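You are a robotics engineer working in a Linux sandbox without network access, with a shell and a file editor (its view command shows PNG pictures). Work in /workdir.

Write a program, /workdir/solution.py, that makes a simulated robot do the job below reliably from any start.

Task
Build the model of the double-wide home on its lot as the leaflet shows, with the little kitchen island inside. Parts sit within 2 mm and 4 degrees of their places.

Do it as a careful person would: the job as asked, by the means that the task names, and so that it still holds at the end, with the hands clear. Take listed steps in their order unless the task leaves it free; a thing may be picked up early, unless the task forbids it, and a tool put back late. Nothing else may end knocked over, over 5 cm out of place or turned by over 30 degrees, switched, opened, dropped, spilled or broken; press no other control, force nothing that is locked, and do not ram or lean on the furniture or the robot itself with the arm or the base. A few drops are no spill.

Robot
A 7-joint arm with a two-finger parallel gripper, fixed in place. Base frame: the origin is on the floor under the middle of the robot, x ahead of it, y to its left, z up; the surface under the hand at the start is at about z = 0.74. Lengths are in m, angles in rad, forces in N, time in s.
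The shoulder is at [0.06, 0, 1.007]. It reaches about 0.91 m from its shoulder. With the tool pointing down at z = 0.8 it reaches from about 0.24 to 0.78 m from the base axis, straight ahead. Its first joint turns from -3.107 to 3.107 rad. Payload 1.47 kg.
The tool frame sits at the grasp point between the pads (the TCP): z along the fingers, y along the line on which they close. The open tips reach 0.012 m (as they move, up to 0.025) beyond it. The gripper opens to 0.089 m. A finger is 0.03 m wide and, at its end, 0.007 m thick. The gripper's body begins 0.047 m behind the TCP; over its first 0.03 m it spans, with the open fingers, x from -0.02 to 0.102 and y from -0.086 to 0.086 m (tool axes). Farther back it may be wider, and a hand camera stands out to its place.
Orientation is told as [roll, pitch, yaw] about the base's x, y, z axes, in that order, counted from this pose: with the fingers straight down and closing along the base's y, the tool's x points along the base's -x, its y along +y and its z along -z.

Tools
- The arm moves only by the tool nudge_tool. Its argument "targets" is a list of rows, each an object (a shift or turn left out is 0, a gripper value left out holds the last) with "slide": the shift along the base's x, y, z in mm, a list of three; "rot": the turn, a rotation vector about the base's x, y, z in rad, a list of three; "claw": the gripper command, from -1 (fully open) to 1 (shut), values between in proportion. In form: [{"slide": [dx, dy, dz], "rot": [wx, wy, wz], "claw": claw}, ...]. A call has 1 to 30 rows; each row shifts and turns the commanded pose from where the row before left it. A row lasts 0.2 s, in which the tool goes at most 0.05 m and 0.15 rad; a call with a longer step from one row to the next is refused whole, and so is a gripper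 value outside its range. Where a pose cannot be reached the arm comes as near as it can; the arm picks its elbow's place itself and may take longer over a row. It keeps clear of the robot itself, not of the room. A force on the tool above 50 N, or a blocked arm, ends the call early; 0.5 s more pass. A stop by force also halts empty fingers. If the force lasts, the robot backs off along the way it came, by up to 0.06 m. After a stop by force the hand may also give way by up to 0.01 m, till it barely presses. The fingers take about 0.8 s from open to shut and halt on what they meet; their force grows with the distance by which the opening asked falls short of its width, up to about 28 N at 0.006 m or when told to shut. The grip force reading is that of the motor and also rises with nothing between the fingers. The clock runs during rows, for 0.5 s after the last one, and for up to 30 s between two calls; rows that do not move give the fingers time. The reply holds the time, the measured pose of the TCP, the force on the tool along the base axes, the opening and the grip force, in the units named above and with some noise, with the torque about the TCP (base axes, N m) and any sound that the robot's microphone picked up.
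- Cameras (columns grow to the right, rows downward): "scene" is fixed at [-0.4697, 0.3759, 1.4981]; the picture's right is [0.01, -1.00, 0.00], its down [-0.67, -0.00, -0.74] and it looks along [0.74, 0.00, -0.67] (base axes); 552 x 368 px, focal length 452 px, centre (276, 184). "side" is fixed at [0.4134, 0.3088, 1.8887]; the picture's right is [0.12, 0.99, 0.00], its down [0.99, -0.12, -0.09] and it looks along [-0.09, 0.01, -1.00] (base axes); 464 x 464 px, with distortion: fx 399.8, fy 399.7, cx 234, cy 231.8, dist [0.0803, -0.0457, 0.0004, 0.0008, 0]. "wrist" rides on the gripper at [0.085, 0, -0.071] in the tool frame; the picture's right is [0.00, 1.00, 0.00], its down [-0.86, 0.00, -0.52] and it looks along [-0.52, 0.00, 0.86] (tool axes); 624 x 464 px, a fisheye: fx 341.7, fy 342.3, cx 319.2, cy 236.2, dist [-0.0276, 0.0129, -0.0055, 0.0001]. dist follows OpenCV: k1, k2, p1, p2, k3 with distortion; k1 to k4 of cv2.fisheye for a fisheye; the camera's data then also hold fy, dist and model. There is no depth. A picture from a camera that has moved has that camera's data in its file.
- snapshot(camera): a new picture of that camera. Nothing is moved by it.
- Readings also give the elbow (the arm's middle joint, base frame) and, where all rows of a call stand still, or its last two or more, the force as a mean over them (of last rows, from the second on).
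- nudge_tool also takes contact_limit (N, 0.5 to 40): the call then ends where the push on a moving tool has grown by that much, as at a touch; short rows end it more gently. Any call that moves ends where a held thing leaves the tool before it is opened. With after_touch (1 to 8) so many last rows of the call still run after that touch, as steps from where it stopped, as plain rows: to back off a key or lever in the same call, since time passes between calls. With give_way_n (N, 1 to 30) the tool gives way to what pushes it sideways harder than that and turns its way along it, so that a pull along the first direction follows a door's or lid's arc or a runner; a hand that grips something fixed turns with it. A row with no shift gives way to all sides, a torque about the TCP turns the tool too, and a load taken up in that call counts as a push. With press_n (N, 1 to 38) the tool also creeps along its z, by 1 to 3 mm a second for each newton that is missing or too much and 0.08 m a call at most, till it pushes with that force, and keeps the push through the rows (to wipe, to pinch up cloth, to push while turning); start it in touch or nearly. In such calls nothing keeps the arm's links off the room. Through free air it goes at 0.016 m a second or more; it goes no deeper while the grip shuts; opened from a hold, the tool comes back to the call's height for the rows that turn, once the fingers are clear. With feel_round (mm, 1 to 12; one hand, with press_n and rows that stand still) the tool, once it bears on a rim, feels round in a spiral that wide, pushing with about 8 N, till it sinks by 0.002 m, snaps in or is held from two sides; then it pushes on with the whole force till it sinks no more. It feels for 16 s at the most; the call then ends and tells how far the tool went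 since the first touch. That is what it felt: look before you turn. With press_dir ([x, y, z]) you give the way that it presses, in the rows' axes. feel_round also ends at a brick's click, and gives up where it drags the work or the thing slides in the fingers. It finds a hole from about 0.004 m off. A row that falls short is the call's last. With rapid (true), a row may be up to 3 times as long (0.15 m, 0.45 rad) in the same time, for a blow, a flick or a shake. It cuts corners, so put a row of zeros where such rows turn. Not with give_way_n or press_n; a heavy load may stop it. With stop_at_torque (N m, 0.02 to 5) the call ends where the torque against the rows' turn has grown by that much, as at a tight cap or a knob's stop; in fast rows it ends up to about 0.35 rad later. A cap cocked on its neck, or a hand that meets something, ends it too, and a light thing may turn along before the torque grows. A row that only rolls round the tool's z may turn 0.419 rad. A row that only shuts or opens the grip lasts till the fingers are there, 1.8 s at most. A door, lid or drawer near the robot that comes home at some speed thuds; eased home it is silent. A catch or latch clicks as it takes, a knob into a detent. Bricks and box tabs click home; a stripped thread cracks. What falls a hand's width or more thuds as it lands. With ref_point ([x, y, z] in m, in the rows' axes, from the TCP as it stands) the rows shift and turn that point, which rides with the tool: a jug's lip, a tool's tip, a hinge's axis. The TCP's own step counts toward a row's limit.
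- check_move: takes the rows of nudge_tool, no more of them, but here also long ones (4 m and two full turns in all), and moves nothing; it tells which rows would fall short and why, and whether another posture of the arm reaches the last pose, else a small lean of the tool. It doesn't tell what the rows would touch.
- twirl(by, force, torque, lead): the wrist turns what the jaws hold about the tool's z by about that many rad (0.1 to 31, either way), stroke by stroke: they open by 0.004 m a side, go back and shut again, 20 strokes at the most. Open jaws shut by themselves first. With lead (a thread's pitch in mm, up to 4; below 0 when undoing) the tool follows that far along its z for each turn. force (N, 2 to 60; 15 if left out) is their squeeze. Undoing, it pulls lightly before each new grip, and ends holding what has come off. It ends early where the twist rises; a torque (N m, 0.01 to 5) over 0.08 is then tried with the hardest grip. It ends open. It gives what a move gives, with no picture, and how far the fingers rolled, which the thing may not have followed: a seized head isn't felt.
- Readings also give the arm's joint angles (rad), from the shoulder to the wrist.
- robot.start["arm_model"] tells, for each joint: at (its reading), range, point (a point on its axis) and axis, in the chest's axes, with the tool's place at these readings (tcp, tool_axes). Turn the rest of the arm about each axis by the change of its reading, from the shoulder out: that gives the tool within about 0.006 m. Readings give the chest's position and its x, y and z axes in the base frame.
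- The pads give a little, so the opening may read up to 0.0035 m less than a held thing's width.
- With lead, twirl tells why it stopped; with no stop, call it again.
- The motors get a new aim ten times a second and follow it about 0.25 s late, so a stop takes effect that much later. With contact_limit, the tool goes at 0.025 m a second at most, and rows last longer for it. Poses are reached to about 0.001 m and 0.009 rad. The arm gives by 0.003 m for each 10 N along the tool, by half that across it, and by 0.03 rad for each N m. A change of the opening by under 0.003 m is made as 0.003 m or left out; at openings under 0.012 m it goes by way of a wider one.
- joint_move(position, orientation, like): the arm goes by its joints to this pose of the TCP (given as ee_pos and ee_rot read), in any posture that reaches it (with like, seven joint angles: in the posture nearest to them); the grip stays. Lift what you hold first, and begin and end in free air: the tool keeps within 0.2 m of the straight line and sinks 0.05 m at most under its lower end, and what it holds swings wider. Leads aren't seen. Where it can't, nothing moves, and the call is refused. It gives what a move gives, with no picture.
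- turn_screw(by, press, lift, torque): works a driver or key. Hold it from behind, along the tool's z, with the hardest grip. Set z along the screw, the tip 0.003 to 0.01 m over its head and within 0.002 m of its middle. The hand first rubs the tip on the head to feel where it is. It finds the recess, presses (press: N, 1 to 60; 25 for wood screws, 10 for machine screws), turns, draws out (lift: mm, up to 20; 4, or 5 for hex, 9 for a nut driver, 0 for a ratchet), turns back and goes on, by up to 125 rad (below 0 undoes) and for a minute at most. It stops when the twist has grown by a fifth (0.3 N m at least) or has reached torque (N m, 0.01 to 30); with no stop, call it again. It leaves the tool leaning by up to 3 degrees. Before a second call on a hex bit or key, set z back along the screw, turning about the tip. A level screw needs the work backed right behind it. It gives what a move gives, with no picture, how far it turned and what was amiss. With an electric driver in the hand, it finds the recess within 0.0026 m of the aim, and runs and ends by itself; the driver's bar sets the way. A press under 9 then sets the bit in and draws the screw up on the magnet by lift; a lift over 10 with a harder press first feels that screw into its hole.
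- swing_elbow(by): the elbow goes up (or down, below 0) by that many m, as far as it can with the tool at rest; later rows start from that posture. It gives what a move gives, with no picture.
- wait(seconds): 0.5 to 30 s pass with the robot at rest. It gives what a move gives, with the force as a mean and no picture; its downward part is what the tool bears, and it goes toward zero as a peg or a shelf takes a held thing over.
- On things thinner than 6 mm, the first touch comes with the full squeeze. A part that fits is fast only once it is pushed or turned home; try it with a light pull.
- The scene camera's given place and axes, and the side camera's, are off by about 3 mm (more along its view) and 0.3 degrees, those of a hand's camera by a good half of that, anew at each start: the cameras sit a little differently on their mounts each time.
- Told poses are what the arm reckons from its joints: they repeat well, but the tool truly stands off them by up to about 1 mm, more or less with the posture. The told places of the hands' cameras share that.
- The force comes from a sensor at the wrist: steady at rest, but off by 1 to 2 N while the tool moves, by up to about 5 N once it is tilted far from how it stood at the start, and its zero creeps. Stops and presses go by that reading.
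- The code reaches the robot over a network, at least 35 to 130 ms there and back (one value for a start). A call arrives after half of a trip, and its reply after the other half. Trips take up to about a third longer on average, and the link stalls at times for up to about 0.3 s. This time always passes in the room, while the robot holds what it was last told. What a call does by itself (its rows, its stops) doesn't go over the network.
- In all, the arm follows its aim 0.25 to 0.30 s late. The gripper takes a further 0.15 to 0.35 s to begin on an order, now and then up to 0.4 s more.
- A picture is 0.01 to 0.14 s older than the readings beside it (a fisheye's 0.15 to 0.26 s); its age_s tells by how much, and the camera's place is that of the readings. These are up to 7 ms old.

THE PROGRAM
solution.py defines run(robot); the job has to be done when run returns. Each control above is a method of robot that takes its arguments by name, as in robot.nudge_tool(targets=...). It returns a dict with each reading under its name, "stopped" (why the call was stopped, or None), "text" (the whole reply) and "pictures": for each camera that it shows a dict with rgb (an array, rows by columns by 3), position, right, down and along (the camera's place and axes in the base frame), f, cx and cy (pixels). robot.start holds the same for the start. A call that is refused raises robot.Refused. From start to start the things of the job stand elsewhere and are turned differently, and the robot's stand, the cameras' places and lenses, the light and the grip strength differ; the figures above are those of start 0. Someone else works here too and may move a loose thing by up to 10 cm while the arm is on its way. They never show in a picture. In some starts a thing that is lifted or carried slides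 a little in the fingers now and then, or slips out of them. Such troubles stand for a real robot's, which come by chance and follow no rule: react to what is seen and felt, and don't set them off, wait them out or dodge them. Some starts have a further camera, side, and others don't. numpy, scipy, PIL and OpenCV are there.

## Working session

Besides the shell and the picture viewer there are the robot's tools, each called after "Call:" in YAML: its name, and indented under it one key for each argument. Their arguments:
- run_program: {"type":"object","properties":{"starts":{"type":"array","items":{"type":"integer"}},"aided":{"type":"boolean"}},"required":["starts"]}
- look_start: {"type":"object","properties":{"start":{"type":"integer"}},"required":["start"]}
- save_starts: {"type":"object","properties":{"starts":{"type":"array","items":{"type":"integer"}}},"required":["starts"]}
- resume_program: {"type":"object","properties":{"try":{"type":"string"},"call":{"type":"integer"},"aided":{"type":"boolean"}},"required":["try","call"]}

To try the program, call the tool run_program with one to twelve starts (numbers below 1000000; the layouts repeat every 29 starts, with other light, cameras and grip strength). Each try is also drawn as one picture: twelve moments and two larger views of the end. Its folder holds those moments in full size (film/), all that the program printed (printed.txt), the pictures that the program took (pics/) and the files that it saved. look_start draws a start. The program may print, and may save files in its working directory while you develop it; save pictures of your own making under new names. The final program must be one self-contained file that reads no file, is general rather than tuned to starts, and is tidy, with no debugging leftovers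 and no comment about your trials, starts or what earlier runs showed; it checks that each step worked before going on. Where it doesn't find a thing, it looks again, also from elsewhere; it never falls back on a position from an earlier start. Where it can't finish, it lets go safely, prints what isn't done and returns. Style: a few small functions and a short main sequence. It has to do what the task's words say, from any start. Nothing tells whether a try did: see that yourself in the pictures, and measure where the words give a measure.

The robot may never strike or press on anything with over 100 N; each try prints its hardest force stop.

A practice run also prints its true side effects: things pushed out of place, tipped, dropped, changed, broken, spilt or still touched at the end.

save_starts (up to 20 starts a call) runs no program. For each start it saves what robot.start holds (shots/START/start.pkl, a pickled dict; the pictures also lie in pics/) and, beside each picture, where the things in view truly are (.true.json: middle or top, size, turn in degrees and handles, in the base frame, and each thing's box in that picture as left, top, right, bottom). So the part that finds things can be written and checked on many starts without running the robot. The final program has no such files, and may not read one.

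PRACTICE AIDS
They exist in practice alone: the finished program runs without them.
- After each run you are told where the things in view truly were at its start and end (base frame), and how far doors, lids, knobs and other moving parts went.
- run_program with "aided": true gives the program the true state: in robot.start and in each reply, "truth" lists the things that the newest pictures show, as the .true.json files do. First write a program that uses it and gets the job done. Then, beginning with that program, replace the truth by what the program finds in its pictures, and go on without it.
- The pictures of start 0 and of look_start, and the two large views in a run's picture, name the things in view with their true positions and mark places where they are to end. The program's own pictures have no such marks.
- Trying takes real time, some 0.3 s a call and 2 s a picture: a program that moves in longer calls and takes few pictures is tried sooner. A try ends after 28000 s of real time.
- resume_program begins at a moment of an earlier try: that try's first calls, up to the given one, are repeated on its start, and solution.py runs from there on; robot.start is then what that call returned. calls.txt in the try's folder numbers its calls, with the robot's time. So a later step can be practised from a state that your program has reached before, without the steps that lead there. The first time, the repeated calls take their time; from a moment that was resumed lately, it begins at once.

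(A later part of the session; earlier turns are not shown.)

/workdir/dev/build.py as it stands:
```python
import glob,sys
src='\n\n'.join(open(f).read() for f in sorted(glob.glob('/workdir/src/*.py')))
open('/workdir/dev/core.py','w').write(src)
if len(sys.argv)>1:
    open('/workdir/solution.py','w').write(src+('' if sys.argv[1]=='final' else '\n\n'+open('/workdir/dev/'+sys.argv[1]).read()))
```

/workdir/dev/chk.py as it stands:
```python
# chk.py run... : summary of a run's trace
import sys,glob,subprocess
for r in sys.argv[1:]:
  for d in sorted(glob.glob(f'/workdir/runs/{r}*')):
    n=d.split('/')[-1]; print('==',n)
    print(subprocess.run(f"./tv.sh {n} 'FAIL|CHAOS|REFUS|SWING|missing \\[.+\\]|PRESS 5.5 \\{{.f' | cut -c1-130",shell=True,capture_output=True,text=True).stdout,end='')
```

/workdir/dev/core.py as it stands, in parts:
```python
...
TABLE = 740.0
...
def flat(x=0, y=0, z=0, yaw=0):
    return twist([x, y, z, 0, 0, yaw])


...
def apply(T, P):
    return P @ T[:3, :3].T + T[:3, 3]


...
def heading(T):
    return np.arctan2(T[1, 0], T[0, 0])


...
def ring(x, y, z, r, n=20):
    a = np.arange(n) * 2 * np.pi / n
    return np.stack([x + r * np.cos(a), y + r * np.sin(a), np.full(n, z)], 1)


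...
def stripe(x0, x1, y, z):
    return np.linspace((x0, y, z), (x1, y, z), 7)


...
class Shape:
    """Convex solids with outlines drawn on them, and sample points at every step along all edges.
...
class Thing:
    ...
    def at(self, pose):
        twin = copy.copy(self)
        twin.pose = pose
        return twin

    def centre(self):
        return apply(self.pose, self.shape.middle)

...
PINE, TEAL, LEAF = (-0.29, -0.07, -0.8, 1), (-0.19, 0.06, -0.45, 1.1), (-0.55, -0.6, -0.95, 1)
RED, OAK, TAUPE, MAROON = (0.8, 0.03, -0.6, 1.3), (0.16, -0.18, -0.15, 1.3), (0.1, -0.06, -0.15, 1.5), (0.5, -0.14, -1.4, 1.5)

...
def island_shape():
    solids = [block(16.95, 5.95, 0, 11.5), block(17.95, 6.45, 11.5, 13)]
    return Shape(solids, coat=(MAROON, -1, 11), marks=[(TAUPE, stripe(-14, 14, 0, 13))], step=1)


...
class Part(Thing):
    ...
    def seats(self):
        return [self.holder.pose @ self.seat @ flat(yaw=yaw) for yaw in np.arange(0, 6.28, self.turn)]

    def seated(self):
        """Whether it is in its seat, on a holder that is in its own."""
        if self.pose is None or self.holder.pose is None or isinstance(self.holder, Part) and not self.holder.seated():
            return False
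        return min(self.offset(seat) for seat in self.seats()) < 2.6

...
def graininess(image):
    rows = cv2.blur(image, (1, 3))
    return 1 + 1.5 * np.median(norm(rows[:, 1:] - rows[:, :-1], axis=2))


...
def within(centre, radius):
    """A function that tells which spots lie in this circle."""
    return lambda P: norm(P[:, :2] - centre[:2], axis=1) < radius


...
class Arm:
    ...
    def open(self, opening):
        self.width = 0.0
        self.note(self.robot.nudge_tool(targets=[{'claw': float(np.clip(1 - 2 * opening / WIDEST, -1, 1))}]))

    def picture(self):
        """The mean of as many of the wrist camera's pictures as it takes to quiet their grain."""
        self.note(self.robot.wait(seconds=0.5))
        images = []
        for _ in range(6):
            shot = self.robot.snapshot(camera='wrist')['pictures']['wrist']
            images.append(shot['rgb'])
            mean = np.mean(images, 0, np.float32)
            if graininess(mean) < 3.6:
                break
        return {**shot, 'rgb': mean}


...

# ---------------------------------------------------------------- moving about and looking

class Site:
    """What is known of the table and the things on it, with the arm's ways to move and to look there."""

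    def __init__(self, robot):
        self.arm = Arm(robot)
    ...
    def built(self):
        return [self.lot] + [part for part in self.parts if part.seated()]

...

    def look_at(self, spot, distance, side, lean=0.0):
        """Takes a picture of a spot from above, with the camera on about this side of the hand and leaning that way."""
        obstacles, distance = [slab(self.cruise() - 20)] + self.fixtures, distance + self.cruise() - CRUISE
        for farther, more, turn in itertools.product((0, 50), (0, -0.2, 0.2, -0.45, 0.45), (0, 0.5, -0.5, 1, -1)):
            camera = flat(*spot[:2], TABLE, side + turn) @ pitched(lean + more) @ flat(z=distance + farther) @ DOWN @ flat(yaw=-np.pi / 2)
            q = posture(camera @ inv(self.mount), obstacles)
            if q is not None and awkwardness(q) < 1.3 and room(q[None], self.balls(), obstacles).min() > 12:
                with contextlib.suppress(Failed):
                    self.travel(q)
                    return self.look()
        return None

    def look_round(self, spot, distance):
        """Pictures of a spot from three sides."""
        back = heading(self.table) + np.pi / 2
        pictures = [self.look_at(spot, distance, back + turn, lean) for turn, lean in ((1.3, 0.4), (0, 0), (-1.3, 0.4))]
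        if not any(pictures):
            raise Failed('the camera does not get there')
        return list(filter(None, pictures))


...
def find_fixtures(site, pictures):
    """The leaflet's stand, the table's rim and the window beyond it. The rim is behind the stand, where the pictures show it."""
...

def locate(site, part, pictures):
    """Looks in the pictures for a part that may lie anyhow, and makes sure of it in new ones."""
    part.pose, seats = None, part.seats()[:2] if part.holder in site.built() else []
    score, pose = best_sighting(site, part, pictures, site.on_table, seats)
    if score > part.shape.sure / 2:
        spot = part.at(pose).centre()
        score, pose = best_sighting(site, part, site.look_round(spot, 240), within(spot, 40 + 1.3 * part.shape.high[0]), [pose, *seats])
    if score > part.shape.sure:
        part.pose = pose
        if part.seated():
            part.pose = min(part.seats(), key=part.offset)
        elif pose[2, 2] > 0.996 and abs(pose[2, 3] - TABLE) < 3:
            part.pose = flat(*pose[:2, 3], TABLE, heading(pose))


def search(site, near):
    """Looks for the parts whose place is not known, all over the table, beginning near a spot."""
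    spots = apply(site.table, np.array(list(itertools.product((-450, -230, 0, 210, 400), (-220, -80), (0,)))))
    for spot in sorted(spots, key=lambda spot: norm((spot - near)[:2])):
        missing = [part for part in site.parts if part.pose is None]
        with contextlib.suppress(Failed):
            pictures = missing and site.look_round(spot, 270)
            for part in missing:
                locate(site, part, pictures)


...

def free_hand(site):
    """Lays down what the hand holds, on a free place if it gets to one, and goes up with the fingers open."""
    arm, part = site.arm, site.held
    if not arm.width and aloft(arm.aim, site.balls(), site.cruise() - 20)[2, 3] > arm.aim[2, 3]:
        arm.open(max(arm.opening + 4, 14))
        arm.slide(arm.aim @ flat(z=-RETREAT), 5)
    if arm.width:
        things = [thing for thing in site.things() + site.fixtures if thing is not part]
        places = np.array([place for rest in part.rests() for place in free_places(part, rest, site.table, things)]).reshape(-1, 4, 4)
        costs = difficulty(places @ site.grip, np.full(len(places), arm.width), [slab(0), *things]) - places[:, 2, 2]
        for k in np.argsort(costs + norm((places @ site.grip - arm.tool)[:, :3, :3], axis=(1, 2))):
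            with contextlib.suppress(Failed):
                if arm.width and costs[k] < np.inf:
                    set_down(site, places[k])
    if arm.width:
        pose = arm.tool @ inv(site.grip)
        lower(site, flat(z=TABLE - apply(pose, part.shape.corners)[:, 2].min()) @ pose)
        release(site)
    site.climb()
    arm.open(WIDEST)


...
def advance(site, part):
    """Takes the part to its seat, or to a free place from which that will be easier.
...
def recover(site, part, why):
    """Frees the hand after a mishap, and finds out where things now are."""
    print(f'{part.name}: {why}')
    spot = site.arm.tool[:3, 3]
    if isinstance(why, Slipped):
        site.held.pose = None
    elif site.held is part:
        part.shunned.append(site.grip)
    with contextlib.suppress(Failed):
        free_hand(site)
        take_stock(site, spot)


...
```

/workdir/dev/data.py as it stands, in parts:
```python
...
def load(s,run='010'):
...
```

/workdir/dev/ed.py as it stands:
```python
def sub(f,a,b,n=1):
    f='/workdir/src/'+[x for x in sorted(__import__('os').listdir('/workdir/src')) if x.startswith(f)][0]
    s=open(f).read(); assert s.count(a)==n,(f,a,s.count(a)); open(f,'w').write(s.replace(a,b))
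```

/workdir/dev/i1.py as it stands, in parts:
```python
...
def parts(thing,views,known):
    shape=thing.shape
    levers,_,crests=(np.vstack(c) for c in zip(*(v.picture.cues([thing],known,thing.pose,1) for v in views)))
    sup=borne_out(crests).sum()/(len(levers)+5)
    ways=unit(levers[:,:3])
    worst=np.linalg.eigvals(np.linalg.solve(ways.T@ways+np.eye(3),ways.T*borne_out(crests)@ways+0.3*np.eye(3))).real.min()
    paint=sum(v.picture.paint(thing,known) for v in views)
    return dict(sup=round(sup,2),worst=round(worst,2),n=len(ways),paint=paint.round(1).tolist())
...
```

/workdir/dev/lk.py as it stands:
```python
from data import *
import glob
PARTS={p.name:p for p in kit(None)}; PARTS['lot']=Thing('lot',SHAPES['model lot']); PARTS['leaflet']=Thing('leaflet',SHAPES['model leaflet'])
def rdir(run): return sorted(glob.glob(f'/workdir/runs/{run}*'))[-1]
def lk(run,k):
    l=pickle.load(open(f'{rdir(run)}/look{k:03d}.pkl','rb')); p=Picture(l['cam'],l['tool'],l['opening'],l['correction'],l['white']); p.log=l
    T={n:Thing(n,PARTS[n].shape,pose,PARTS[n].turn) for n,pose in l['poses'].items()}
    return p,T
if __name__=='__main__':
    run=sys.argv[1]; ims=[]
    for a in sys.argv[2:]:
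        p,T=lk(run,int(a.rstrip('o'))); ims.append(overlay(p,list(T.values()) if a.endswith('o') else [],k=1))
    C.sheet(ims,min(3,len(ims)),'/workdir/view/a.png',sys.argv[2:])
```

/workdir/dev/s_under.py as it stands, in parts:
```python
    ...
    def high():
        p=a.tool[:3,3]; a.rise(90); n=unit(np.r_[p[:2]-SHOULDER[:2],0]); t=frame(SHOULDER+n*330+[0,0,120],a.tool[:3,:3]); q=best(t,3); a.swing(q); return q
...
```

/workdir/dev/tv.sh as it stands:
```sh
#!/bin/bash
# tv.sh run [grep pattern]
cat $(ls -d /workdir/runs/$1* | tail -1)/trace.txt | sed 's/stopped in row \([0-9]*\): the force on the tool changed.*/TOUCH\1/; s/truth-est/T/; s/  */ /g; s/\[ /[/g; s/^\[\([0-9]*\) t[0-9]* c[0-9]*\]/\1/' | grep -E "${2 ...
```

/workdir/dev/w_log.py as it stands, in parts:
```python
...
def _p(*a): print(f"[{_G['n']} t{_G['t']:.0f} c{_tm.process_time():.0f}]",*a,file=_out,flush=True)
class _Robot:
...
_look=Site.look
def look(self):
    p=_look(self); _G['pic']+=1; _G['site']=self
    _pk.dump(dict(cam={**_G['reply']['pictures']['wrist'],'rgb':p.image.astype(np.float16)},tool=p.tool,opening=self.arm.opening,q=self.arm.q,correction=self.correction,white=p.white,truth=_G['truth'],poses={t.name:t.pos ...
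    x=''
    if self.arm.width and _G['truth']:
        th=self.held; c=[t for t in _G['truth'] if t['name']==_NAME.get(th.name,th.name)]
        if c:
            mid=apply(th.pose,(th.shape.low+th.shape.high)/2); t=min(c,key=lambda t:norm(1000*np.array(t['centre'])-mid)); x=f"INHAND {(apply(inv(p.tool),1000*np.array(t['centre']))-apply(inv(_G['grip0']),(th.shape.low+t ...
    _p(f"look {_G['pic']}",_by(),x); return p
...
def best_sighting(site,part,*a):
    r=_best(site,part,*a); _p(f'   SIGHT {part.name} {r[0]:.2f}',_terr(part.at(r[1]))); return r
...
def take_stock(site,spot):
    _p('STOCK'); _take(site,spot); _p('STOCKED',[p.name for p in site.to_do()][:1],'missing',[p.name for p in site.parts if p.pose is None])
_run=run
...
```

```bash
cd /workdir/dev; export OMP_NUM_THREADS=1 OPENBLAS_NUM_THREADS=1; cp -r ../src src_v3; python3 - <<'EOF'
from ed import sub
sub('20', "(0.5, -0.14, -1.4, 1.5)", "(0.45, -0.07, -1.3, 1.6)")
sub('20', """    return Shape(solids, coat=(MAROON, -1, 11), marks=[(TAUPE, stripe(-14, 14, 0, 13))], step=1)""",
"""    holes = [ring(x, 0, 0, 2.2)[::-1] for x in (-10, 10)]
    return Shape(solids, holes, (MAROON, -1, 11), [(TAUPE, stripe(-14, 14, 0, 13))], step=1)""")
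sub('40', '''    def picture(self):
        """The mean of as many of the wrist camera's pictures as it takes to quiet their grain."""''', '''    def picture(self, grain):
        """The mean of as many of the wrist camera's pictures as it takes to bring their grain down to this."""''')
sub('40', "if graininess(mean) < 3.6:", "if graininess(mean) < grain:")
sub('60', """    def look(self):
        shot = self.arm.picture()""", """    def look(self, grain=GRAIN):
        shot = self.arm.picture(grain)""")
sub('60', "def look_at(self, spot, distance, side, lean=0.0):", "def look_at(self, spot, distance, side, lean=0.0, grain=GRAIN):")
sub('60', "return self.look()", "return self.look(grain)")
sub('60', "def look_round(self, spot, distance):", "def look_round(self, spot, distance, grain=GRAIN):")
sub('60', "back + turn, lean) for turn, lean in ((1.3", "back + turn, lean, grain) for turn, lean in ((1.3")
sub('60', """moving about and looking

class Site:""", """moving about and looking

GRAIN = 3.6


class Site:""")
sub('60', '''def locate(site, part, pictures):
    """Looks in the pictures for a part that may lie anyhow, and makes sure of it in new ones."""
    part.pose, seats = None, part.seats()[:2] if part.holder in site.built() else []
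    score, pose = best_sighting(site, part, pictures, site.on_table, seats)
    if score > part.shape.sure / 2:
        spot = part.at(pose).centre()
        score, pose = best_sighting(site, part, site.look_round(spot, 240), within(spot, 40 + 1.3 * part.shape.high[0]), [pose, *seats])
    if score > part.shape.sure:
        part.pose = pose
        if part.seated():
            part.pose = min(part.seats(), key=part.offset)
        elif pose[2, 2] > 0.996 and abs(pose[2, 3] - TABLE) < 3:
            part.pose = flat(*pose[:2, 3], TABLE, heading(pose))


def search(site, near):
    """Looks for the parts whose place is not known, all over the table, beginning near a spot."""
    spots = apply(site.table, np.array(list(itertools.product((-450, -230, 0, 210, 400), (-220, -80), (0,)))))
    for spot in sorted(spots, key=lambda spot: norm((spot - near)[:2])):
        missing = [part for part in site.parts if part.pose is None]
        with contextlib.suppress(Failed):
            pictures = missing and site.look_round(spot, 270)
            for part in missing:
                locate(site, part, pictures)
''', '''def settle(part, pose):
    """Takes a sighting for the part's pose, and makes it exact if that is in a seat or upright on the table."""
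    part.pose = pose
    if part.seated():
        part.pose = min(part.seats(), key=part.offset)
    elif pose[2, 2] > 0.996 and abs(pose[2, 3] - TABLE) < 3:
        part.pose = flat(*pose[:2, 3], TABLE, heading(pose))


def locate(site, part, pictures):
    """Looks in the pictures for a part that may lie anyhow, and makes sure of it in finer ones. Returns its best sighting."""
    part.pose, seats = None, part.seats()[:2] if part.holder in site.built() else []
    score, pose = best_sighting(site, part, pictures, site.on_table, seats)
    if score > part.shape.sure / 2:
        spot = part.at(pose).centre()
        pictures = site.look_round(spot, 240, 0.7 * GRAIN)
        score, pose = best_sighting(site, part, pictures, within(spot, 40 + 1.3 * part.shape.high[0]), [pose, *seats])
    if score > part.shape.sure:
        settle(part, pose)
    return score, pose


def search(site, near):
    """Looks for the parts whose place is not known, all over the table, beginning near a spot.

    Where a part is nowhere seen clearly, the best of its fairly clear sightings counts.
    """
    spots, seen = apply(site.table, np.array(list(itertools.product((-450, -230, 0, 210, 400), (-220, -80), (0,))))), []
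    for spot in sorted(spots, key=lambda spot: norm((spot - near)[:2])):
        missing = [part for part in site.parts if part.pose is None]
        with contextlib.suppress(Failed):
            pictures = missing and site.look_round(spot, 270)
            seen += [(*locate(site, part, pictures), part) for part in missing]
    for score, pose, part in sorted(seen, key=lambda sighting: -sighting[0]):
        if part.pose is None and score > 0.78 * part.shape.sure:
            settle(part, pose)
''')
sub('70', '''    """Frees the hand after a mishap, and finds out where things now are."""
    print(f'{part.name}: {why}')
    spot = site.arm.tool[:3, 3]''', '''    """Frees the hand after a mishap, and finds out where things now are. What it lays down is looked at anew."""
    print(f'{part.name}: {why}')
    spot, holding = site.arm.tool[:3, 3], site.arm.width''')
sub('70', '''        free_hand(site)
        take_stock(site, spot)''', '''        free_hand(site)
        if holding:
            locate(site, site.held, site.look_round(site.held.centre(), 270))
        take_stock(site, spot)''')
EOF
sed -i 's/^def look(self):/def look(self,*a):/; s/p=_look(self); /p=_look(self,*a); /' w_log.py
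python3 build.py w_log.py; python3 i1.py | grep -v "^      "; grep -n "" /workdir/runs/034_start313/calls.txt | sed -n 218,228p | cut -c1-150
```

```text
(38, 39, 40) grain [np.float32(3.3), np.float32(3.0), np.float32(3.2)] white [57.02 53.97 51.44]
   0.31 [546.   326.06 746.47] [ 0.03 -0.96  0.27] {'sup': np.float64(0.61), 'worst': np.float64(0.44), 'n': 719, 'paint': [[199.6, 375.0], [6.2, 14.0]]}
   0.28 [546.58 326.95 745.54] [-0.    1.    0.06] {'sup': np.float64(0.58), 'worst': np.float64(0.37), 'n': 742, 'paint': [[230.9, 440.0], [6.4, 14.0]]}
   0.22 [548.08 329.14 748.67] [-0.01  0.9  -0.43] {'sup': np.float64(0.48), 'worst': np.float64(0.31), 'n': 839, 'paint': [[303.0, 581.0], [0.0, 0.0]]}
   0.2 [547.47 328.8  754.03] [ 0.03 -0.98  0.17] {'sup': np.float64(0.38), 'worst': np.float64(0.27), 'n': 766, 'paint': [[198.3, 375.0], [7.6, 14.0]]}
(41, 42, 43) grain [np.float32(3.2), np.float32(3.0), np.float32(3.2)] white [57.02 53.97 51.44]
   0.37 [546.27 327.17 744.73] [-0.    1.    0.04] {'sup': np.float64(0.72), 'worst': np.float64(0.49), 'n': 771, 'paint': [[256.3, 471.0], [7.2, 14.0]]}
   0.29 [546.55 326.6  746.66] [0.15 0.99 0.08] {'sup': np.float64(0.58), 'worst': np.float64(0.36), 'n': 767, 'paint': [[242.8, 466.0], [7.5, 14.0]]}
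   0.27 [546.5  328.24 748.07] [ 0.11 -0.97 -0.2 ] {'sup': np.float64(0.51), 'worst': np.float64(0.34), 'n': 860, 'paint': [[257.9, 470.0], [5.8, 7.0]]}
   0.27 [546.53 327.12 744.27] [-0.01 -0.15 -0.99] {'sup': np.float64(0.57), 'worst': np.float64(0.4), 'n': 857, 'paint': [[278.1, 551.0], [0.0, 0.0]]}
(50, 51, 52) grain [np.float32(3.4), np.float32(3.2), np.float32(3.6)] white [57.02 53.97 51.44]
   0.35 [546.55 325.61 747.05] [-0.04  0.17  0.98] {'sup': np.float64(0.62), 'worst': np.float64(0.45), 'n': 673, 'paint': [[227.9, 352.0], [9.4, 21.0]]}
   0.34 [546.61 325.57 747.01] [-0.02  0.19  0.98] {'sup': np.float64(0.61), 'worst': np.float64(0.45), 'n': 643, 'paint': [[228.1, 356.0], [9.4, 21.0]]}
   0.33 [546.14 325.76 747.05] [0.07 0.19 0.98] {'sup': np.float64(0.61), 'worst': np.float64(0.41), 'n': 616, 'paint': [[234.9, 359.0], [9.5, 21.0]]}
   0.29 [545.66 326.42 746.99] [-0.05  1.    0.05] {'sup': np.float64(0.64), 'worst': np.float64(0.53), 'n': 613, 'paint': [[102.2, 340.0], [6.5, 21.0]]}
(53, 54, 55) grain [np.float32(3.2), np.float32(3.0), np.float32(3.2)] white [57.02 53.97 51.44]
   0.33 [546.12 327.16 744.55] [-0.01  1.    0.05] {'sup': np.float64(0.69), 'worst': np.float64(0.42), 'n': 722, 'paint': [[253.6, 468.0], [7.2, 14.0]]}
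   0.33 [546.14 327.16 744.6 ] [ 0.02 -1.    0.04] {'sup': np.float64(0.69), 'worst': np.float64(0.41), 'n': 723, 'paint': [[216.6, 398.0], [7.2, 14.0]]}
   0.27 [546.44 328.65 746.87] [ 0.1  -0.97 -0.23] {'sup': np.float64(0.51), 'worst': np.float64(0.32), 'n': 813, 'paint': [[265.1, 475.0], [5.2, 7.0]]}
   0.26 [547.09 328.   750.11] [ 0.02 -0.99 -0.13] {'sup': np.float64(0.5), 'worst': np.float64(0.33), 'n': 831, 'paint': [[237.0, 442.0], [6.6, 7.0]]}
218:218 279.6 s snapshot
219:219 279.7 s snapshot
220:220 280.7 s nudge_tool
221:221 282.6 s nudge_tool
222:222 283.8 s nudge_tool
223:223 285.6 s nudge_tool
224:224 287.4 s nudge_tool
225:225 288.7 s joint_move
226:226 289.8 s wait
227:227 289.8 s snapshot
228:228 289.9 s snapshot
```

Call:
run_program:
  starts: [313]
  aided: true

```text
start 313: the program ran to its end; ended at 903 s after 703 calls; force stops 0; side effects: none; picture: runs/035_start313/film.png
truly, at the start (base frame, m): model lot middle [0.341, -0.108, 0.755], turned -87.0 degrees; model chassis middle [0.359, 0.094, 0.746], turned -3.0 degrees; model chassis middle [0.35, 0.19, 0.746], turned 0.0 degrees; cream model section middle [0.358, 0.257, 0.76], turned 0.0 degrees; grey model section middle [0.298, 0.388, 0.76], turned -146.0 degrees; model island middle [0.525, 0.297, 0.746], turned -33.0 degrees; cooler roof middle [0.329, -0.313, 0.755], turned -2.0 degrees; chimney roof middle [0.36, -0.401, 0.758], turned -1.0 degrees; ridge cap middle [0.35, -0.513, 0.752], turned -24.0 degrees; model porch middle [0.527, 0.376, 0.748], turned 176.0 degrees; model stairway middle [0.54, 0.191, 0.746], turned 91.0 degrees; porch canopy middle [0.525, -0.47, 0.768], turned 82.0 degrees; model tree middle [0.532, -0.35, 0.778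], turned -146.0 degrees; yard sign middle [0.477, -0.533, 0.758], turned -77.0 degrees; model leaflet middle [0.528, -0.077, 0.89], turned -92.0 degrees; wide window middle [0.656, -0.05, 1.085], slid to -0.0 (shut 0.0, open 0.3)
truly, at the end (base frame, m): model lot middle [0.341, -0.108, 0.755], turned -87.0 degrees; model chassis middle [0.409, -0.105, 0.758], turned 93.0 degrees; model chassis middle [0.354, -0.108, 0.758], turned -87.0 degrees; cream model section middle [0.354, -0.108, 0.784], turned -87.0 degrees; grey model section middle [0.409, -0.106, 0.784], turned 93.0 degrees; model island middle [0.352, -0.068, 0.775], turned 93.0 degrees; cooler roof middle [0.353, -0.109, 0.813], turned -87.0 degrees; chimney roof middle [0.412, -0.106, 0.816], turned 93.0 degrees; ridge cap middle [0.383, -0.108, 0.819], turned -87.0 degrees; model porch middle [0.307, -0.14, 0.76], turned 93.0 degrees; model stairway middle [0.274, -0.141, 0.758], turned -87.0 degrees; porch canopy middle [0.307, -0.14, 0.78], turned 93.0 degrees; model tree middle [0.272, -0.007, 0.79], turned -29.0 degrees; yard sign middle [0.254, -0.067, 0.77], turned -87.0 degrees; model leaflet middle [0.528, -0.077, 0.89], turned -92.0 degrees; wide window middle [0.656, -0.05, 1.085], slid to -0.0 (shut 0.0, open 0.3)
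truly, parts that move: wide window slides from 0 (shut) to 300 (open) mm: -0 at the start, -0 to -0 on the way, -0 at the end
ridge cap: it is not seen to sit in its seat
```

```bash
cd /workdir/dev; export OMP_NUM_THREADS=1 OPENBLAS_NUM_THREADS=1; ls /workdir/runs | tail -4; python3 chk.py 035; ./tv.sh 035 | grep -B3 -A12 "not seen to sit" | cut -c1-150
python3 - <<'EOF'
import pickle,numpy as np
l=pickle.load(open('/workdir/runs/034_start313/look038.pkl','rb'))
st=dict(poses={k:v.tolist() for k,v in l['poses'].items()},correction=l['correction'].tolist(),white=l['white'].tolist(),table=l['table'].tolist())
print(list(st['poses']))
open('w_res.py','w').write(open('w_log.py').read()+f'''
_ST={st!r}
def survey(site):
    site.correction,site.white,site.table=(np.array(_ST[k]) for k in ('correction','white','table'))
    for t in (site.lot,site.leaflet,*site.parts): t.pose=np.array(_ST['poses'][t.name]) if t.name in _ST['poses'] else None
    site.fixtures=find_fixtures(site,[]); site.fixtures[1].pose=site.fixtures[1].pose@flat(y=10); site.fixtures[2].pose=site.fixtures[1].pose
    take_stock(site,site.arm.tool[:3,3])
def build(site):
    part=site.parts[4]
    for _ in range(8):
        if part.seated(): break
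        try: advance(site,part)
        except Failed as why: recover(site,part,why)
''')
EOF
python3 build.py w_res.py
```

```text
033_start318
034_start308
034_start313
035_start313
== 035_start313
392 FAILED it is not seen to sit in its seat
688 FAILED there is no free way
392 look 62 check_seat 
392 fit:sight_building lot+7 0.79 sh0.13 [-0.2 -0.6 -1.3] [8. 1. -1.] T [-1.4 0.3 1. ] yaw 0.3 tilt 0/0
392 fit:check_seat ridge cap+0 0.83 sh0.19 [-0.1 -0.7 2.3] [9. -2. -0.] T [-1.6 -1.5 -0.5] yaw 0.3 tilt 0/1
392 FAILED it is not seen to sit in its seat
394 nudge [0 0 0] -1.0 -> [381. -85.2 875.7] F [0.2 -0.2 -0.6] op 88.8 
394 STOCK
399 look 63 look_at 
403 look 64 look_at 
409 look 65 look_at 
409 fit:sight_building lot+7 0.49 sh0.20 [-0.1 1.2 0.7] [-4. 2. -1.] T [-2.6 0.2 -0.7] yaw 0.4 tilt 0/0
409 fit:sight_building lot+7 0.50 sh0.20 [-0.1 1.2 0.8] [-3. 2. -1.] T [-2.6 0.2 -0.8] yaw 0.4 tilt 0/0
409 fit:sight_building lot+7 0.50 sh0.20 [-0.1 1.2 0.8] [-3. 2. -1.] T [-2.6 0.2 -0.8] yaw 0.4 tilt 0/0
409 identify lot [342. -108. 740.] T [-1.3 0.4 0. ] yaw 0.3 tilt 0/0
409 fit:is_there chimney roof+0 0.45 sh0.31 [-0.8 -1.5 0. ] [-0. 0. -1.] T [-1.9 -0.4 -0.2] yaw 0.3 tilt 0/0
409 fit:is_there cooler roof+0 0.38 sh0.41 [1.5 0.7 0. ] [-0. 0. 1.] T [-1.6 0. -0.7] yaw 0.2 tilt 0/0
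409 SIGHT ridge cap 0.49 T [-1. -0.5 -0.2] yaw 0.4 tilt 0/5
['lot', 'leaflet', 'back chassis', 'front chassis', 'grey section', 'cream section', 'chimney roof', 'cooler roof', 'ridge cap', 'porch', 'stairway', 'canopy', 'sign', 'tree']
```

Call:
resume_program:
  try: "034_start313"
  call: 224
  aided: true

```text
start 313: the program crashed; ended at 287 s after 0 calls; force stops 0; side effects: none; picture: runs/036_start313/film.png
truly, at the start (base frame, m): model lot middle [0.341, -0.108, 0.755], turned -87.0 degrees; model chassis middle [0.359, 0.094, 0.746], turned -3.0 degrees; model chassis middle [0.35, 0.19, 0.746], turned 0.0 degrees; cream model section middle [0.358, 0.257, 0.76], turned 0.0 degrees; grey model section middle [0.298, 0.388, 0.76], turned -146.0 degrees; model island middle [0.525, 0.297, 0.746], turned -33.0 degrees; cooler roof middle [0.329, -0.313, 0.755], turned -2.0 degrees; chimney roof middle [0.36, -0.401, 0.758], turned -1.0 degrees; ridge cap middle [0.35, -0.513, 0.752], turned -24.0 degrees; model porch middle [0.527, 0.376, 0.748], turned 176.0 degrees; model stairway middle [0.54, 0.191, 0.746], turned 91.0 degrees; porch canopy middle [0.525, -0.47, 0.768], turned 82.0 degrees; model tree middle [0.532, -0.35, 0.778], turned -146.0 degrees; yard sign middle [0.477, -0.533, 0.758], turned -77.0 degrees; model leaflet middle [0.528, -0.077, 0.89], turned -92.0 degrees; wide window middle [0.656, -0.05, 1.085], slid to -0.0 (shut 0.0, open 0.3)
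truly, at the end (base frame, m): model lot middle [0.341, -0.108, 0.755], turned -87.0 degrees; model chassis middle [0.408, -0.104, 0.758], turned -87.0 degrees; model chassis middle [0.354, -0.108, 0.758], turned -87.0 degrees; cream model section middle [0.354, -0.107, 0.784], turned -87.0 degrees; grey model section middle [0.409, -0.105, 0.784], turned 93.0 degrees; model island middle [0.545, 0.326, 0.746], turned -33.0 degrees; cooler roof middle [0.329, -0.313, 0.755], turned -2.0 degrees; chimney roof middle [0.36, -0.401, 0.758], turned -1.0 degrees; ridge cap middle [0.35, -0.513, 0.752], turned -24.0 degrees; model porch middle [0.527, 0.376, 0.748], turned 176.0 degrees; model stairway middle [0.54, 0.191, 0.746], turned 91.0 degrees; porch canopy middle [0.525, -0.47, 0.768], turned 82.0 degrees; model tree middle [0.532, -0.35, 0.778], turned -146.0 degrees; yard sign middle [0.477, -0.533, 0.758], turned -77.0 degrees; model leaflet middle [0.528, -0.077, 0.89], turned -92.0 degrees; wide window middle [0.656, -0.05, 1.085], slid to -0.0 (shut 0.0, open 0.3)
truly, parts that move: wide window slides from 0 (shut) to 300 (open) mm: -0 at the start, -0 to -0 on the way, -0 at the end
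Traceback (most recent call last):
  File "solution.py", line 1823, in run
    _run(_Robot(robot)); _p('END')
    ~~~~^^^^^^^^^^^^^^^
  File "solution.py", line 1727, in run
    site = Site(robot)
  File "solution.py", line 1231, in __init__
    self.mount = inv(self.arm.tool) @ camera_pose(robot.start['pictures']['wrist'])
                                                  ~~~~~~~~~~~~~~~~~~~~~~~^^^^^^^^^
KeyError: 'wrist'
```

```bash
cd /workdir/dev; ./tv.sh 035 | sed -n '/^392 FAILED/,/STOCKED/p' | tail -22 | cut -c1-150; echo; ./tv.sh 035 | sed -n '/^6[78][0-9] /,$p' | cut -c1-150 | tail -40
```

```text
392 FAILED it is not seen to sit in its seat
394 nudge [0 0 0] -1.0 -> [381. -85.2 875.7] F [0.2 -0.2 -0.6] op 88.8 
394 STOCK
399 look 63 look_at 
403 look 64 look_at 
409 look 65 look_at 
409 fit:sight_building lot+7 0.49 sh0.20 [-0.1 1.2 0.7] [-4. 2. -1.] T [-2.6 0.2 -0.7] yaw 0.4 tilt 0/0
409 fit:sight_building lot+7 0.50 sh0.20 [-0.1 1.2 0.8] [-3. 2. -1.] T [-2.6 0.2 -0.8] yaw 0.4 tilt 0/0
409 fit:sight_building lot+7 0.50 sh0.20 [-0.1 1.2 0.8] [-3. 2. -1.] T [-2.6 0.2 -0.8] yaw 0.4 tilt 0/0
409 identify lot [342. -108. 740.] T [-1.3 0.4 0. ] yaw 0.3 tilt 0/0
409 fit:is_there chimney roof+0 0.45 sh0.31 [-0.8 -1.5 0. ] [-0. 0. -1.] T [-1.9 -0.4 -0.2] yaw 0.3 tilt 0/0
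409 fit:is_there cooler roof+0 0.38 sh0.41 [1.5 0.7 0. ] [-0. 0. 1.] T [-1.6 0. -0.7] yaw 0.2 tilt 0/0
409 SIGHT ridge cap 0.49 T [-1. -0.5 -0.2] yaw 0.4 tilt 0/5
418 look 66 look_at 
426 look 67 look_at 
435 look 68 look_at 
435 SIGHT ridge cap 0.51 T [-1.8 -0.6 -0.5] yaw 0.3 tilt 0/0
435 STOCKED ['porch'] missing []

671 nudge [-0.11 0.06 -17.5 ] 0 -> [278.8 -2.9 813.4] F [0.5 -0.4 -1.1] op 36.0 TOUCH10
672 PRESS 5.5 {} from 5.6 to -0.5 [0. -0.2]
673 PRESS 9 {} from -0.5 to -0.6 [0.2 0.2]
674 nudge [0 0 0] -0.04 -> [278.9 -2.9 807.3] F [0.8 -0.3 -0.9] op 45.6 
678 look 107 check_seat 
678 fit:sight_building lot+12 0.71 sh0.09 [-0.1 0.5 0.2] [-8. -3. 0.] T [-2.4 1. 0.7] yaw 0.5 tilt 0/0
678 fit:check_seat tree+0 0.65 sh0.14 [-0.9 0.4 0.4] [3. 3. 0.] T [-2.1 -1. -1.4] yaw -1.5 tilt 0/0
679 nudge [0 0 0] -0.12 -> [288.1 3.1 832.5] F [0.6 0. -0.9] op 49.6 
682 nudge [0 0 0] -1.0 -> [297. 8.7 878.1] F [0.5 0.1 -1.1] op 88.3 
682 STOCK
688 look 108 look_at 
688 FAILED there is no free way
693 look 109 look_at 
701 look 110 look_at 
701 fit:sight_building lot+13 0.73 sh0.17 [-0.3 0. 0.5] [-4. 1. 4.] T [-2.4 0.6 -0.5] yaw 0.2 tilt 0/0
701 fit:is_there ridge cap+0 0.86 sh0.24 [0.6 0.3 0. ] [0. 0. -1.] T [-0.8 -0.6 0.2] yaw 0.3 tilt 0/0
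701 fit:is_there stairway+0 0.66 sh0.40 [-0.9 -0.2 0. ] [-0. -0. 3.] T [-1.4 0.1 -0.7] yaw 0.0 tilt 0/0
701 fit:is_there sign+0 0.79 sh0.62 [0. -0.1 -0. ] [-0. 0. 9.] T [-1.5 0.6 -0.9] yaw -0.3 tilt 0/0
701 STOCKED [] missing []
702 nudge [0 0 0] -1.0 -> [351. -139.9 906.8] F [0.5 -0.3 -1. ] op 88.3 
703 END
```

```bash
cd /workdir/dev; cat >> w_res.py <<'EOF'
def run(robot):
    r=_Robot(robot); r.start={**robot.start,'pictures':robot.snapshot(camera='wrist')['pictures']}
    _run(r); _p('END')
EOF
python3 build.py w_res.py
```

```text
(no output)
```

Call:
resume_program:
  try: "034_start313"
  call: 224
  aided: true

```text
start 313: the program ran to its end; ended at 486 s after 142 calls; force stops 0; side effects: none; picture: runs/037_start313/film.png
truly, at the start (base frame, m): model lot middle [0.341, -0.108, 0.755], turned -87.0 degrees; model chassis middle [0.359, 0.094, 0.746], turned -3.0 degrees; model chassis middle [0.35, 0.19, 0.746], turned 0.0 degrees; cream model section middle [0.358, 0.257, 0.76], turned 0.0 degrees; grey model section middle [0.298, 0.388, 0.76], turned -146.0 degrees; model island middle [0.525, 0.297, 0.746], turned -33.0 degrees; cooler roof middle [0.329, -0.313, 0.755], turned -2.0 degrees; chimney roof middle [0.36, -0.401, 0.758], turned -1.0 degrees; ridge cap middle [0.35, -0.513, 0.752], turned -24.0 degrees; model porch middle [0.527, 0.376, 0.748], turned 176.0 degrees; model stairway middle [0.54, 0.191, 0.746], turned 91.0 degrees; porch canopy middle [0.525, -0.47, 0.768], turned 82.0 degrees; model tree middle [0.532, -0.35, 0.778], turned -146.0 degrees; yard sign middle [0.477, -0.533, 0.758], turned -77.0 degrees; model leaflet middle [0.528, -0.077, 0.89], turned -92.0 degrees; wide window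 middle [0.656, -0.05, 1.085], slid to -0.0 (shut 0.0, open 0.3)
truly, at the end (base frame, m): model lot middle [0.341, -0.108, 0.755], turned -87.0 degrees; model chassis middle [0.408, -0.104, 0.758], turned -87.0 degrees; model chassis middle [0.354, -0.108, 0.758], turned -87.0 degrees; cream model section middle [0.354, -0.107, 0.784], turned -87.0 degrees; grey model section middle [0.409, -0.105, 0.784], turned 93.0 degrees; model island middle [0.352, -0.068, 0.775], turned 93.0 degrees; cooler roof middle [0.329, -0.313, 0.755], turned -2.0 degrees; chimney roof middle [0.36, -0.401, 0.758], turned -1.0 degrees; ridge cap middle [0.35, -0.513, 0.752], turned -24.0 degrees; model porch middle [0.382, 0.334, 0.748], turned -2.0 degrees; model stairway middle [0.54, 0.191, 0.746], turned 91.0 degrees; porch canopy middle [0.525, -0.47, 0.768], turned 82.0 degrees; model tree middle [0.532, -0.35, 0.778], turned -146.0 degrees; yard sign middle [0.477, -0.533, 0.758], turned -77.0 degrees; model leaflet middle [0.528, -0.077, 0.89], turned -92.0 degrees; wide window middle [0.656, -0.05, 1.085], slid to -0.0 (shut 0.0, open 0.3)
truly, parts that move: wide window slides from 0 (shut) to 300 (open) mm: -0 at the start, -0 to -0 on the way, -0 at the end
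Not built in: chimney roof, cooler roof, ridge cap, porch, stairway, canopy, sign, tree
```

```bash
cd /workdir/dev; ./tv.sh 037 | grep -vE "fit:(is_there|sight_building)" | cut -c1-170 | head -90
```

```text
0 STOCK
4 look 0 look_at 
9 look 1 look_at 
13 look 2 look_at 
13 SIGHT island 0.22 T [-2.2 -2.5 -5.7] yaw 0.3 tilt 88/103
22 look 3 look_at 
29 look 4 look_at 
37 look 5 look_at 
37 SIGHT island 0.37 T [-1.4 -1.1 0.8] yaw 0.4 tilt 88/87
37 STOCKED ['island'] missing []
37 PLAN island inf 
37 PLAN island 8.6 w35.9 at [-0. 22.8 21.2] lean 27/60 skew [0. 0. -0.] head -90 to [-0. 0. 1.] [404. 335. 740.]
38 nudge [0 0 0] -0.53 -> [551.6 310.3 879.9] F [0. 0.1 -0.6] op 67.9 
42 look 6 sight 
46 look 7 sight 
50 look 8 sight 
51 nudge [0 0 0] 1.0 -> [528.4 376. 766.4] F [-0.2 0. -0.3] op 58.0 
52 PICKED miss [0.3 0. 0.1] op 0.20000000000000284
60 look 9 lower INHAND [0.3 -0.3 -0. ] tilt 0
60 fit:sight_load porch+0 0.77 sh0.69 [1.2 1.1 0. ] [-1. 0. -1.] T [-1.5 -0.8 0.1] yaw 0.3 tilt 0/0
60 fit:sight_load porch+0 0.79 sh0.69 [1.6 1.2 -0.4] [-0. 7. -1.] T [-1.6 -1.4 -0.4] yaw 0.3 tilt 0/0
62 nudge [0. 0. -23.] 0 -> [382.7 334.5 766.3] F [0.2 0.3 0.2] op 58.0 TOUCH18
63 nudge [0 0 0] -0.53 -> [382.7 334.5 766.2] F [0.1 0.1 -0.1] op 67.9 
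64 PLAN island inf 
64 PLAN island 8.8 w35.9 at [-0. 22.8 21.2] lean 27/60 skew [0. 0. -0.] head -90 to [-0. 0. 1.] [420. 235. 740.]
66 nudge [0 0 0] -0.03 -> [382.1 334. 874.8] F [0. -0.1 -0.6] op 46.0 
72 look 10 sight 
76 look 11 sight 
80 look 12 sight 
82 nudge [0 0 0] 1.0 -> [539. 316.5 768.9] F [0.2 0. -0.2] op 36.0 
83 PICKED miss [0.5 -0. 0.1] op 0.10000000000000142
89 look 13 lower INHAND [2. 0.2 -1.6] tilt 2
89 fit:sight_load island+0 0.69 sh0.42 [-0.2 -0.6 -0. ] [1. -0. 0.] T [-0.7 0.3 2.7] yaw 0.2 tilt 2/0
89 fit:sight_load island+0 0.68 sh0.42 [-0.5 -0.6 -1. ] [1. 3. -1.] T [-0.8 -0.1 1.4] yaw 0.2 tilt 2/0
91 nudge [0. 0. -23.] 0 -> [421.6 257.1 765.6] F [0.2 0.3 0.6] op 36.0 TOUCH14
92 nudge [0 0 0] -0.04 -> [421.6 257.1 765.6] F [0.2 0.3 -0.1] op 46.0 
93 PLAN island 2.3 w35.9 at [0. 0. 28.4] lean 0/0 skew [0. 0. 0.] head -90 to [-0. -0. 1.] [352. -67. 769.]
95 nudge [0 0 0] -0.03 -> [421.7 282.7 878.9] F [0.1 0. -0.4] op 46.0 
100 look 14 sight 
105 look 15 sight 
109 look 16 sight 
110 nudge [0 0 0] 1.0 -> [421.3 242.6 768.9] F [0.1 0. -0.4] op 35.5 
111 PICKED miss [0.1 0. -0.1] op -0.3999999999999986
119 look 17 sight INHAND [-0.6 -0.4 0.7] tilt 0
119 fit:sight cream section+0 0.81 sh0.54 [-0.4 0.1 0.2] [0. 0. 1.] T [-1.4 0.2 0.3] yaw 0.1 tilt 0/0
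119 fit:sight_load island+0 0.46 sh0.42 [-0.1 -0.3 -0. ] [1. -0. -1.] T [-0.5 0.1 -0.7] yaw 0.4 tilt 0/0
119 fit:sight_load island+0 0.72 sh0.42 [-1.1 -0. 2.5] [1. 23. -0.] T [0.1 0.4 1.7] yaw 0.4 tilt 0/1
123 look 18 sight INHAND [-0.4 0. 0.1] tilt 1
123 fit:sight cream section+0 0.81 sh0.44 [-0.2 0. -0.1] [1. -1. 1.] T [-1.4 0.1 -0.2] yaw 0.2 tilt 0/0
123 fit:sight_load island+0 0.63 sh0.42 [-0.5 0.2 -0. ] [0. -0. -0.] T [-1.4 0.1 -0. ] yaw -0.1 tilt 1/0
123 fit:sight_load island+0 0.70 sh0.42 [-2.1 0. 1.6] [0. 3. -0.] T [0.1 -0. 1.6] yaw -0.1 tilt 1/1
127 look 19 sight INHAND [-1. -0.7 0.1] tilt 1
127 fit:sight cream section+0 0.85 sh0.43 [-0.1 0.2 0. ] [1. -0. -0.] T [-1.5 -0.2 0. ] yaw 0.2 tilt 0/0
127 fit:sight_load island+0 0.61 sh0.42 [0.2 -0.2 0. ] [0. 0. -0.] T [-2.2 0.6 -0. ] yaw 0.3 tilt 1/0
127 fit:sight_load island+0 0.73 sh0.42 [-1.8 -0.8 2.1] [1. 14. -0.] T [-0.5 0. 2. ] yaw 0.3 tilt 1/1
129 nudge [0.1 0.08 -40. ] 0 -> [352.7 -67.3 798. ] F [-0.1 -0.1 -0.3] op 35.5 TOUCH30
130 PRESS 5.5 {} from 0.5 to 0.4 [0.9 -0.4]
131 PRESS 9 {} from 0.4 to 0.4 [0.1 0. ]
132 nudge [0 0 0] -0.02 -> [353.5 -67.7 797.9] F [0.2 -0.4 -0.5] op 45.6 
136 look 20 check_seat 
136 fit:check_seat island+0 0.87 sh0.42 [-0.3 -0.4 -0.7] [-29. 1. -4.] T [-1.7 -0.5 -0.1] yaw 0.4 tilt 0/2
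137 nudge [0 0 0] -0.12 -> [353.3 -67.6 824. ] F [-0.1 0.2 -0.6] op 49.6 
140 nudge [0 0 0] -1.0 -> [353.7 -67.7 874.3] F [0.1 0.1 -0.6] op 88.8 
141 END
```

```bash
cd /workdir/dev; python3 build.py final; cd ..; wc -l solution.py; python3 -m pyflakes solution.py 2>&1 | head; python3 -c "import ast;ast.parse(open('solution.py').read())"; grep -nE "truth|pickle|open\(['\"f]|trace|_p\(|debug|TODO|print\(" solution.py; awk '{ if (length($0)>150) print FILENAME": "FNR": "length($0) }' solution.py; grep -nE "^\s*#" solution.py
cat > dev/ends.py <<'EOF'
# ends.py: judges the "truly, at the end" lines given on stdin against the model's layout
import sys,re,numpy as np
EXP={'cream model section':(0,12.25,.784,0,360),'grey model section':(0,67.5,.784,180,360),'model island':(-40,12.25,.775,0,180),'cooler roof':(0,10.25,.813,0,360),'chimney roof':(0,69.5,.816,180,360),'ridge cap':(0,39.9,.819,0,180),'model porch':(30,-36.6,.76,0,180),'model stairway':(30,-69.2,.758,0,360),'porch canopy':(30,-36.6,.78,0,180),'yard sign':(-45.3,-85.75,.77,0,180),'model tree':(-106,-65.6,.79,0,1e-6)}
def judge(line):
    T=[(n.strip(),np.array(eval(p)),float(a)) for n,p,a in re.findall(r'([a-z \-]+?) middle (\[[^\]]*\]), turned (-?[\d.]+)',line)]
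    _,o,a=next(t for t in T if t[0]=='model lot'); c,s=np.cos(np.radians(a)),np.sin(np.radians(a)); out=[]
    for n,p,y in T:
        d=1000*(p-o); x,yy=c*d[0]+s*d[1],-s*d[0]+c*d[1]
        e=(0,67.5 if yy>40 else 12.25,.758,0,180) if n=='model chassis' else EXP.get(n)
        if e: out.append((np.hypot(x-e[0],yy-e[1]),1000*abs(p[2]-e[2]),abs((y-a-e[3]+e[4]/2)%e[4]-e[4]/2),n))
    return len(out),*[f'{max(out,key=lambda r:r[k])[k]:.1f} {max(out,key=lambda r:r[k])[3]}' for k in range(3)]
for line in sys.stdin:
    if 'at the end (base' in line: print(judge(line))
EOF
ls runs/035_start313 | grep -v look
```

```text
1737 solution.py
python3.13: No module named pyflakes
1698:    print(f'{part.name}: {why}')
1732:        print(f'Stopped: {why}')
1737:        print('Not built in:', ', '.join(part.name for part in site.to_do()))
31:# ---------------------------------------------------------------- geometry
243:# ---------------------------------------------------------------- the kit
244:# A part's frame has its origin in the middle of its underside and x along its length.
245:# A tint is the logarithm of red / green, blue / green and brightness, against the lot's concrete, and how loosely that holds.
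409:# ---------------------------------------------------------------- seeing
584:# ---------------------------------------------------------------- finding things
794:# ---------------------------------------------------------------- the arm
1022:# ---------------------------------------------------------------- choosing a grip
1221:# ---------------------------------------------------------------- moving about and looking
1467:# ---------------------------------------------------------------- handling a part
1671:# ---------------------------------------------------------------- the job
calls.txt
film
film.png
pics
printed.txt
solution.py
trace.txt
```

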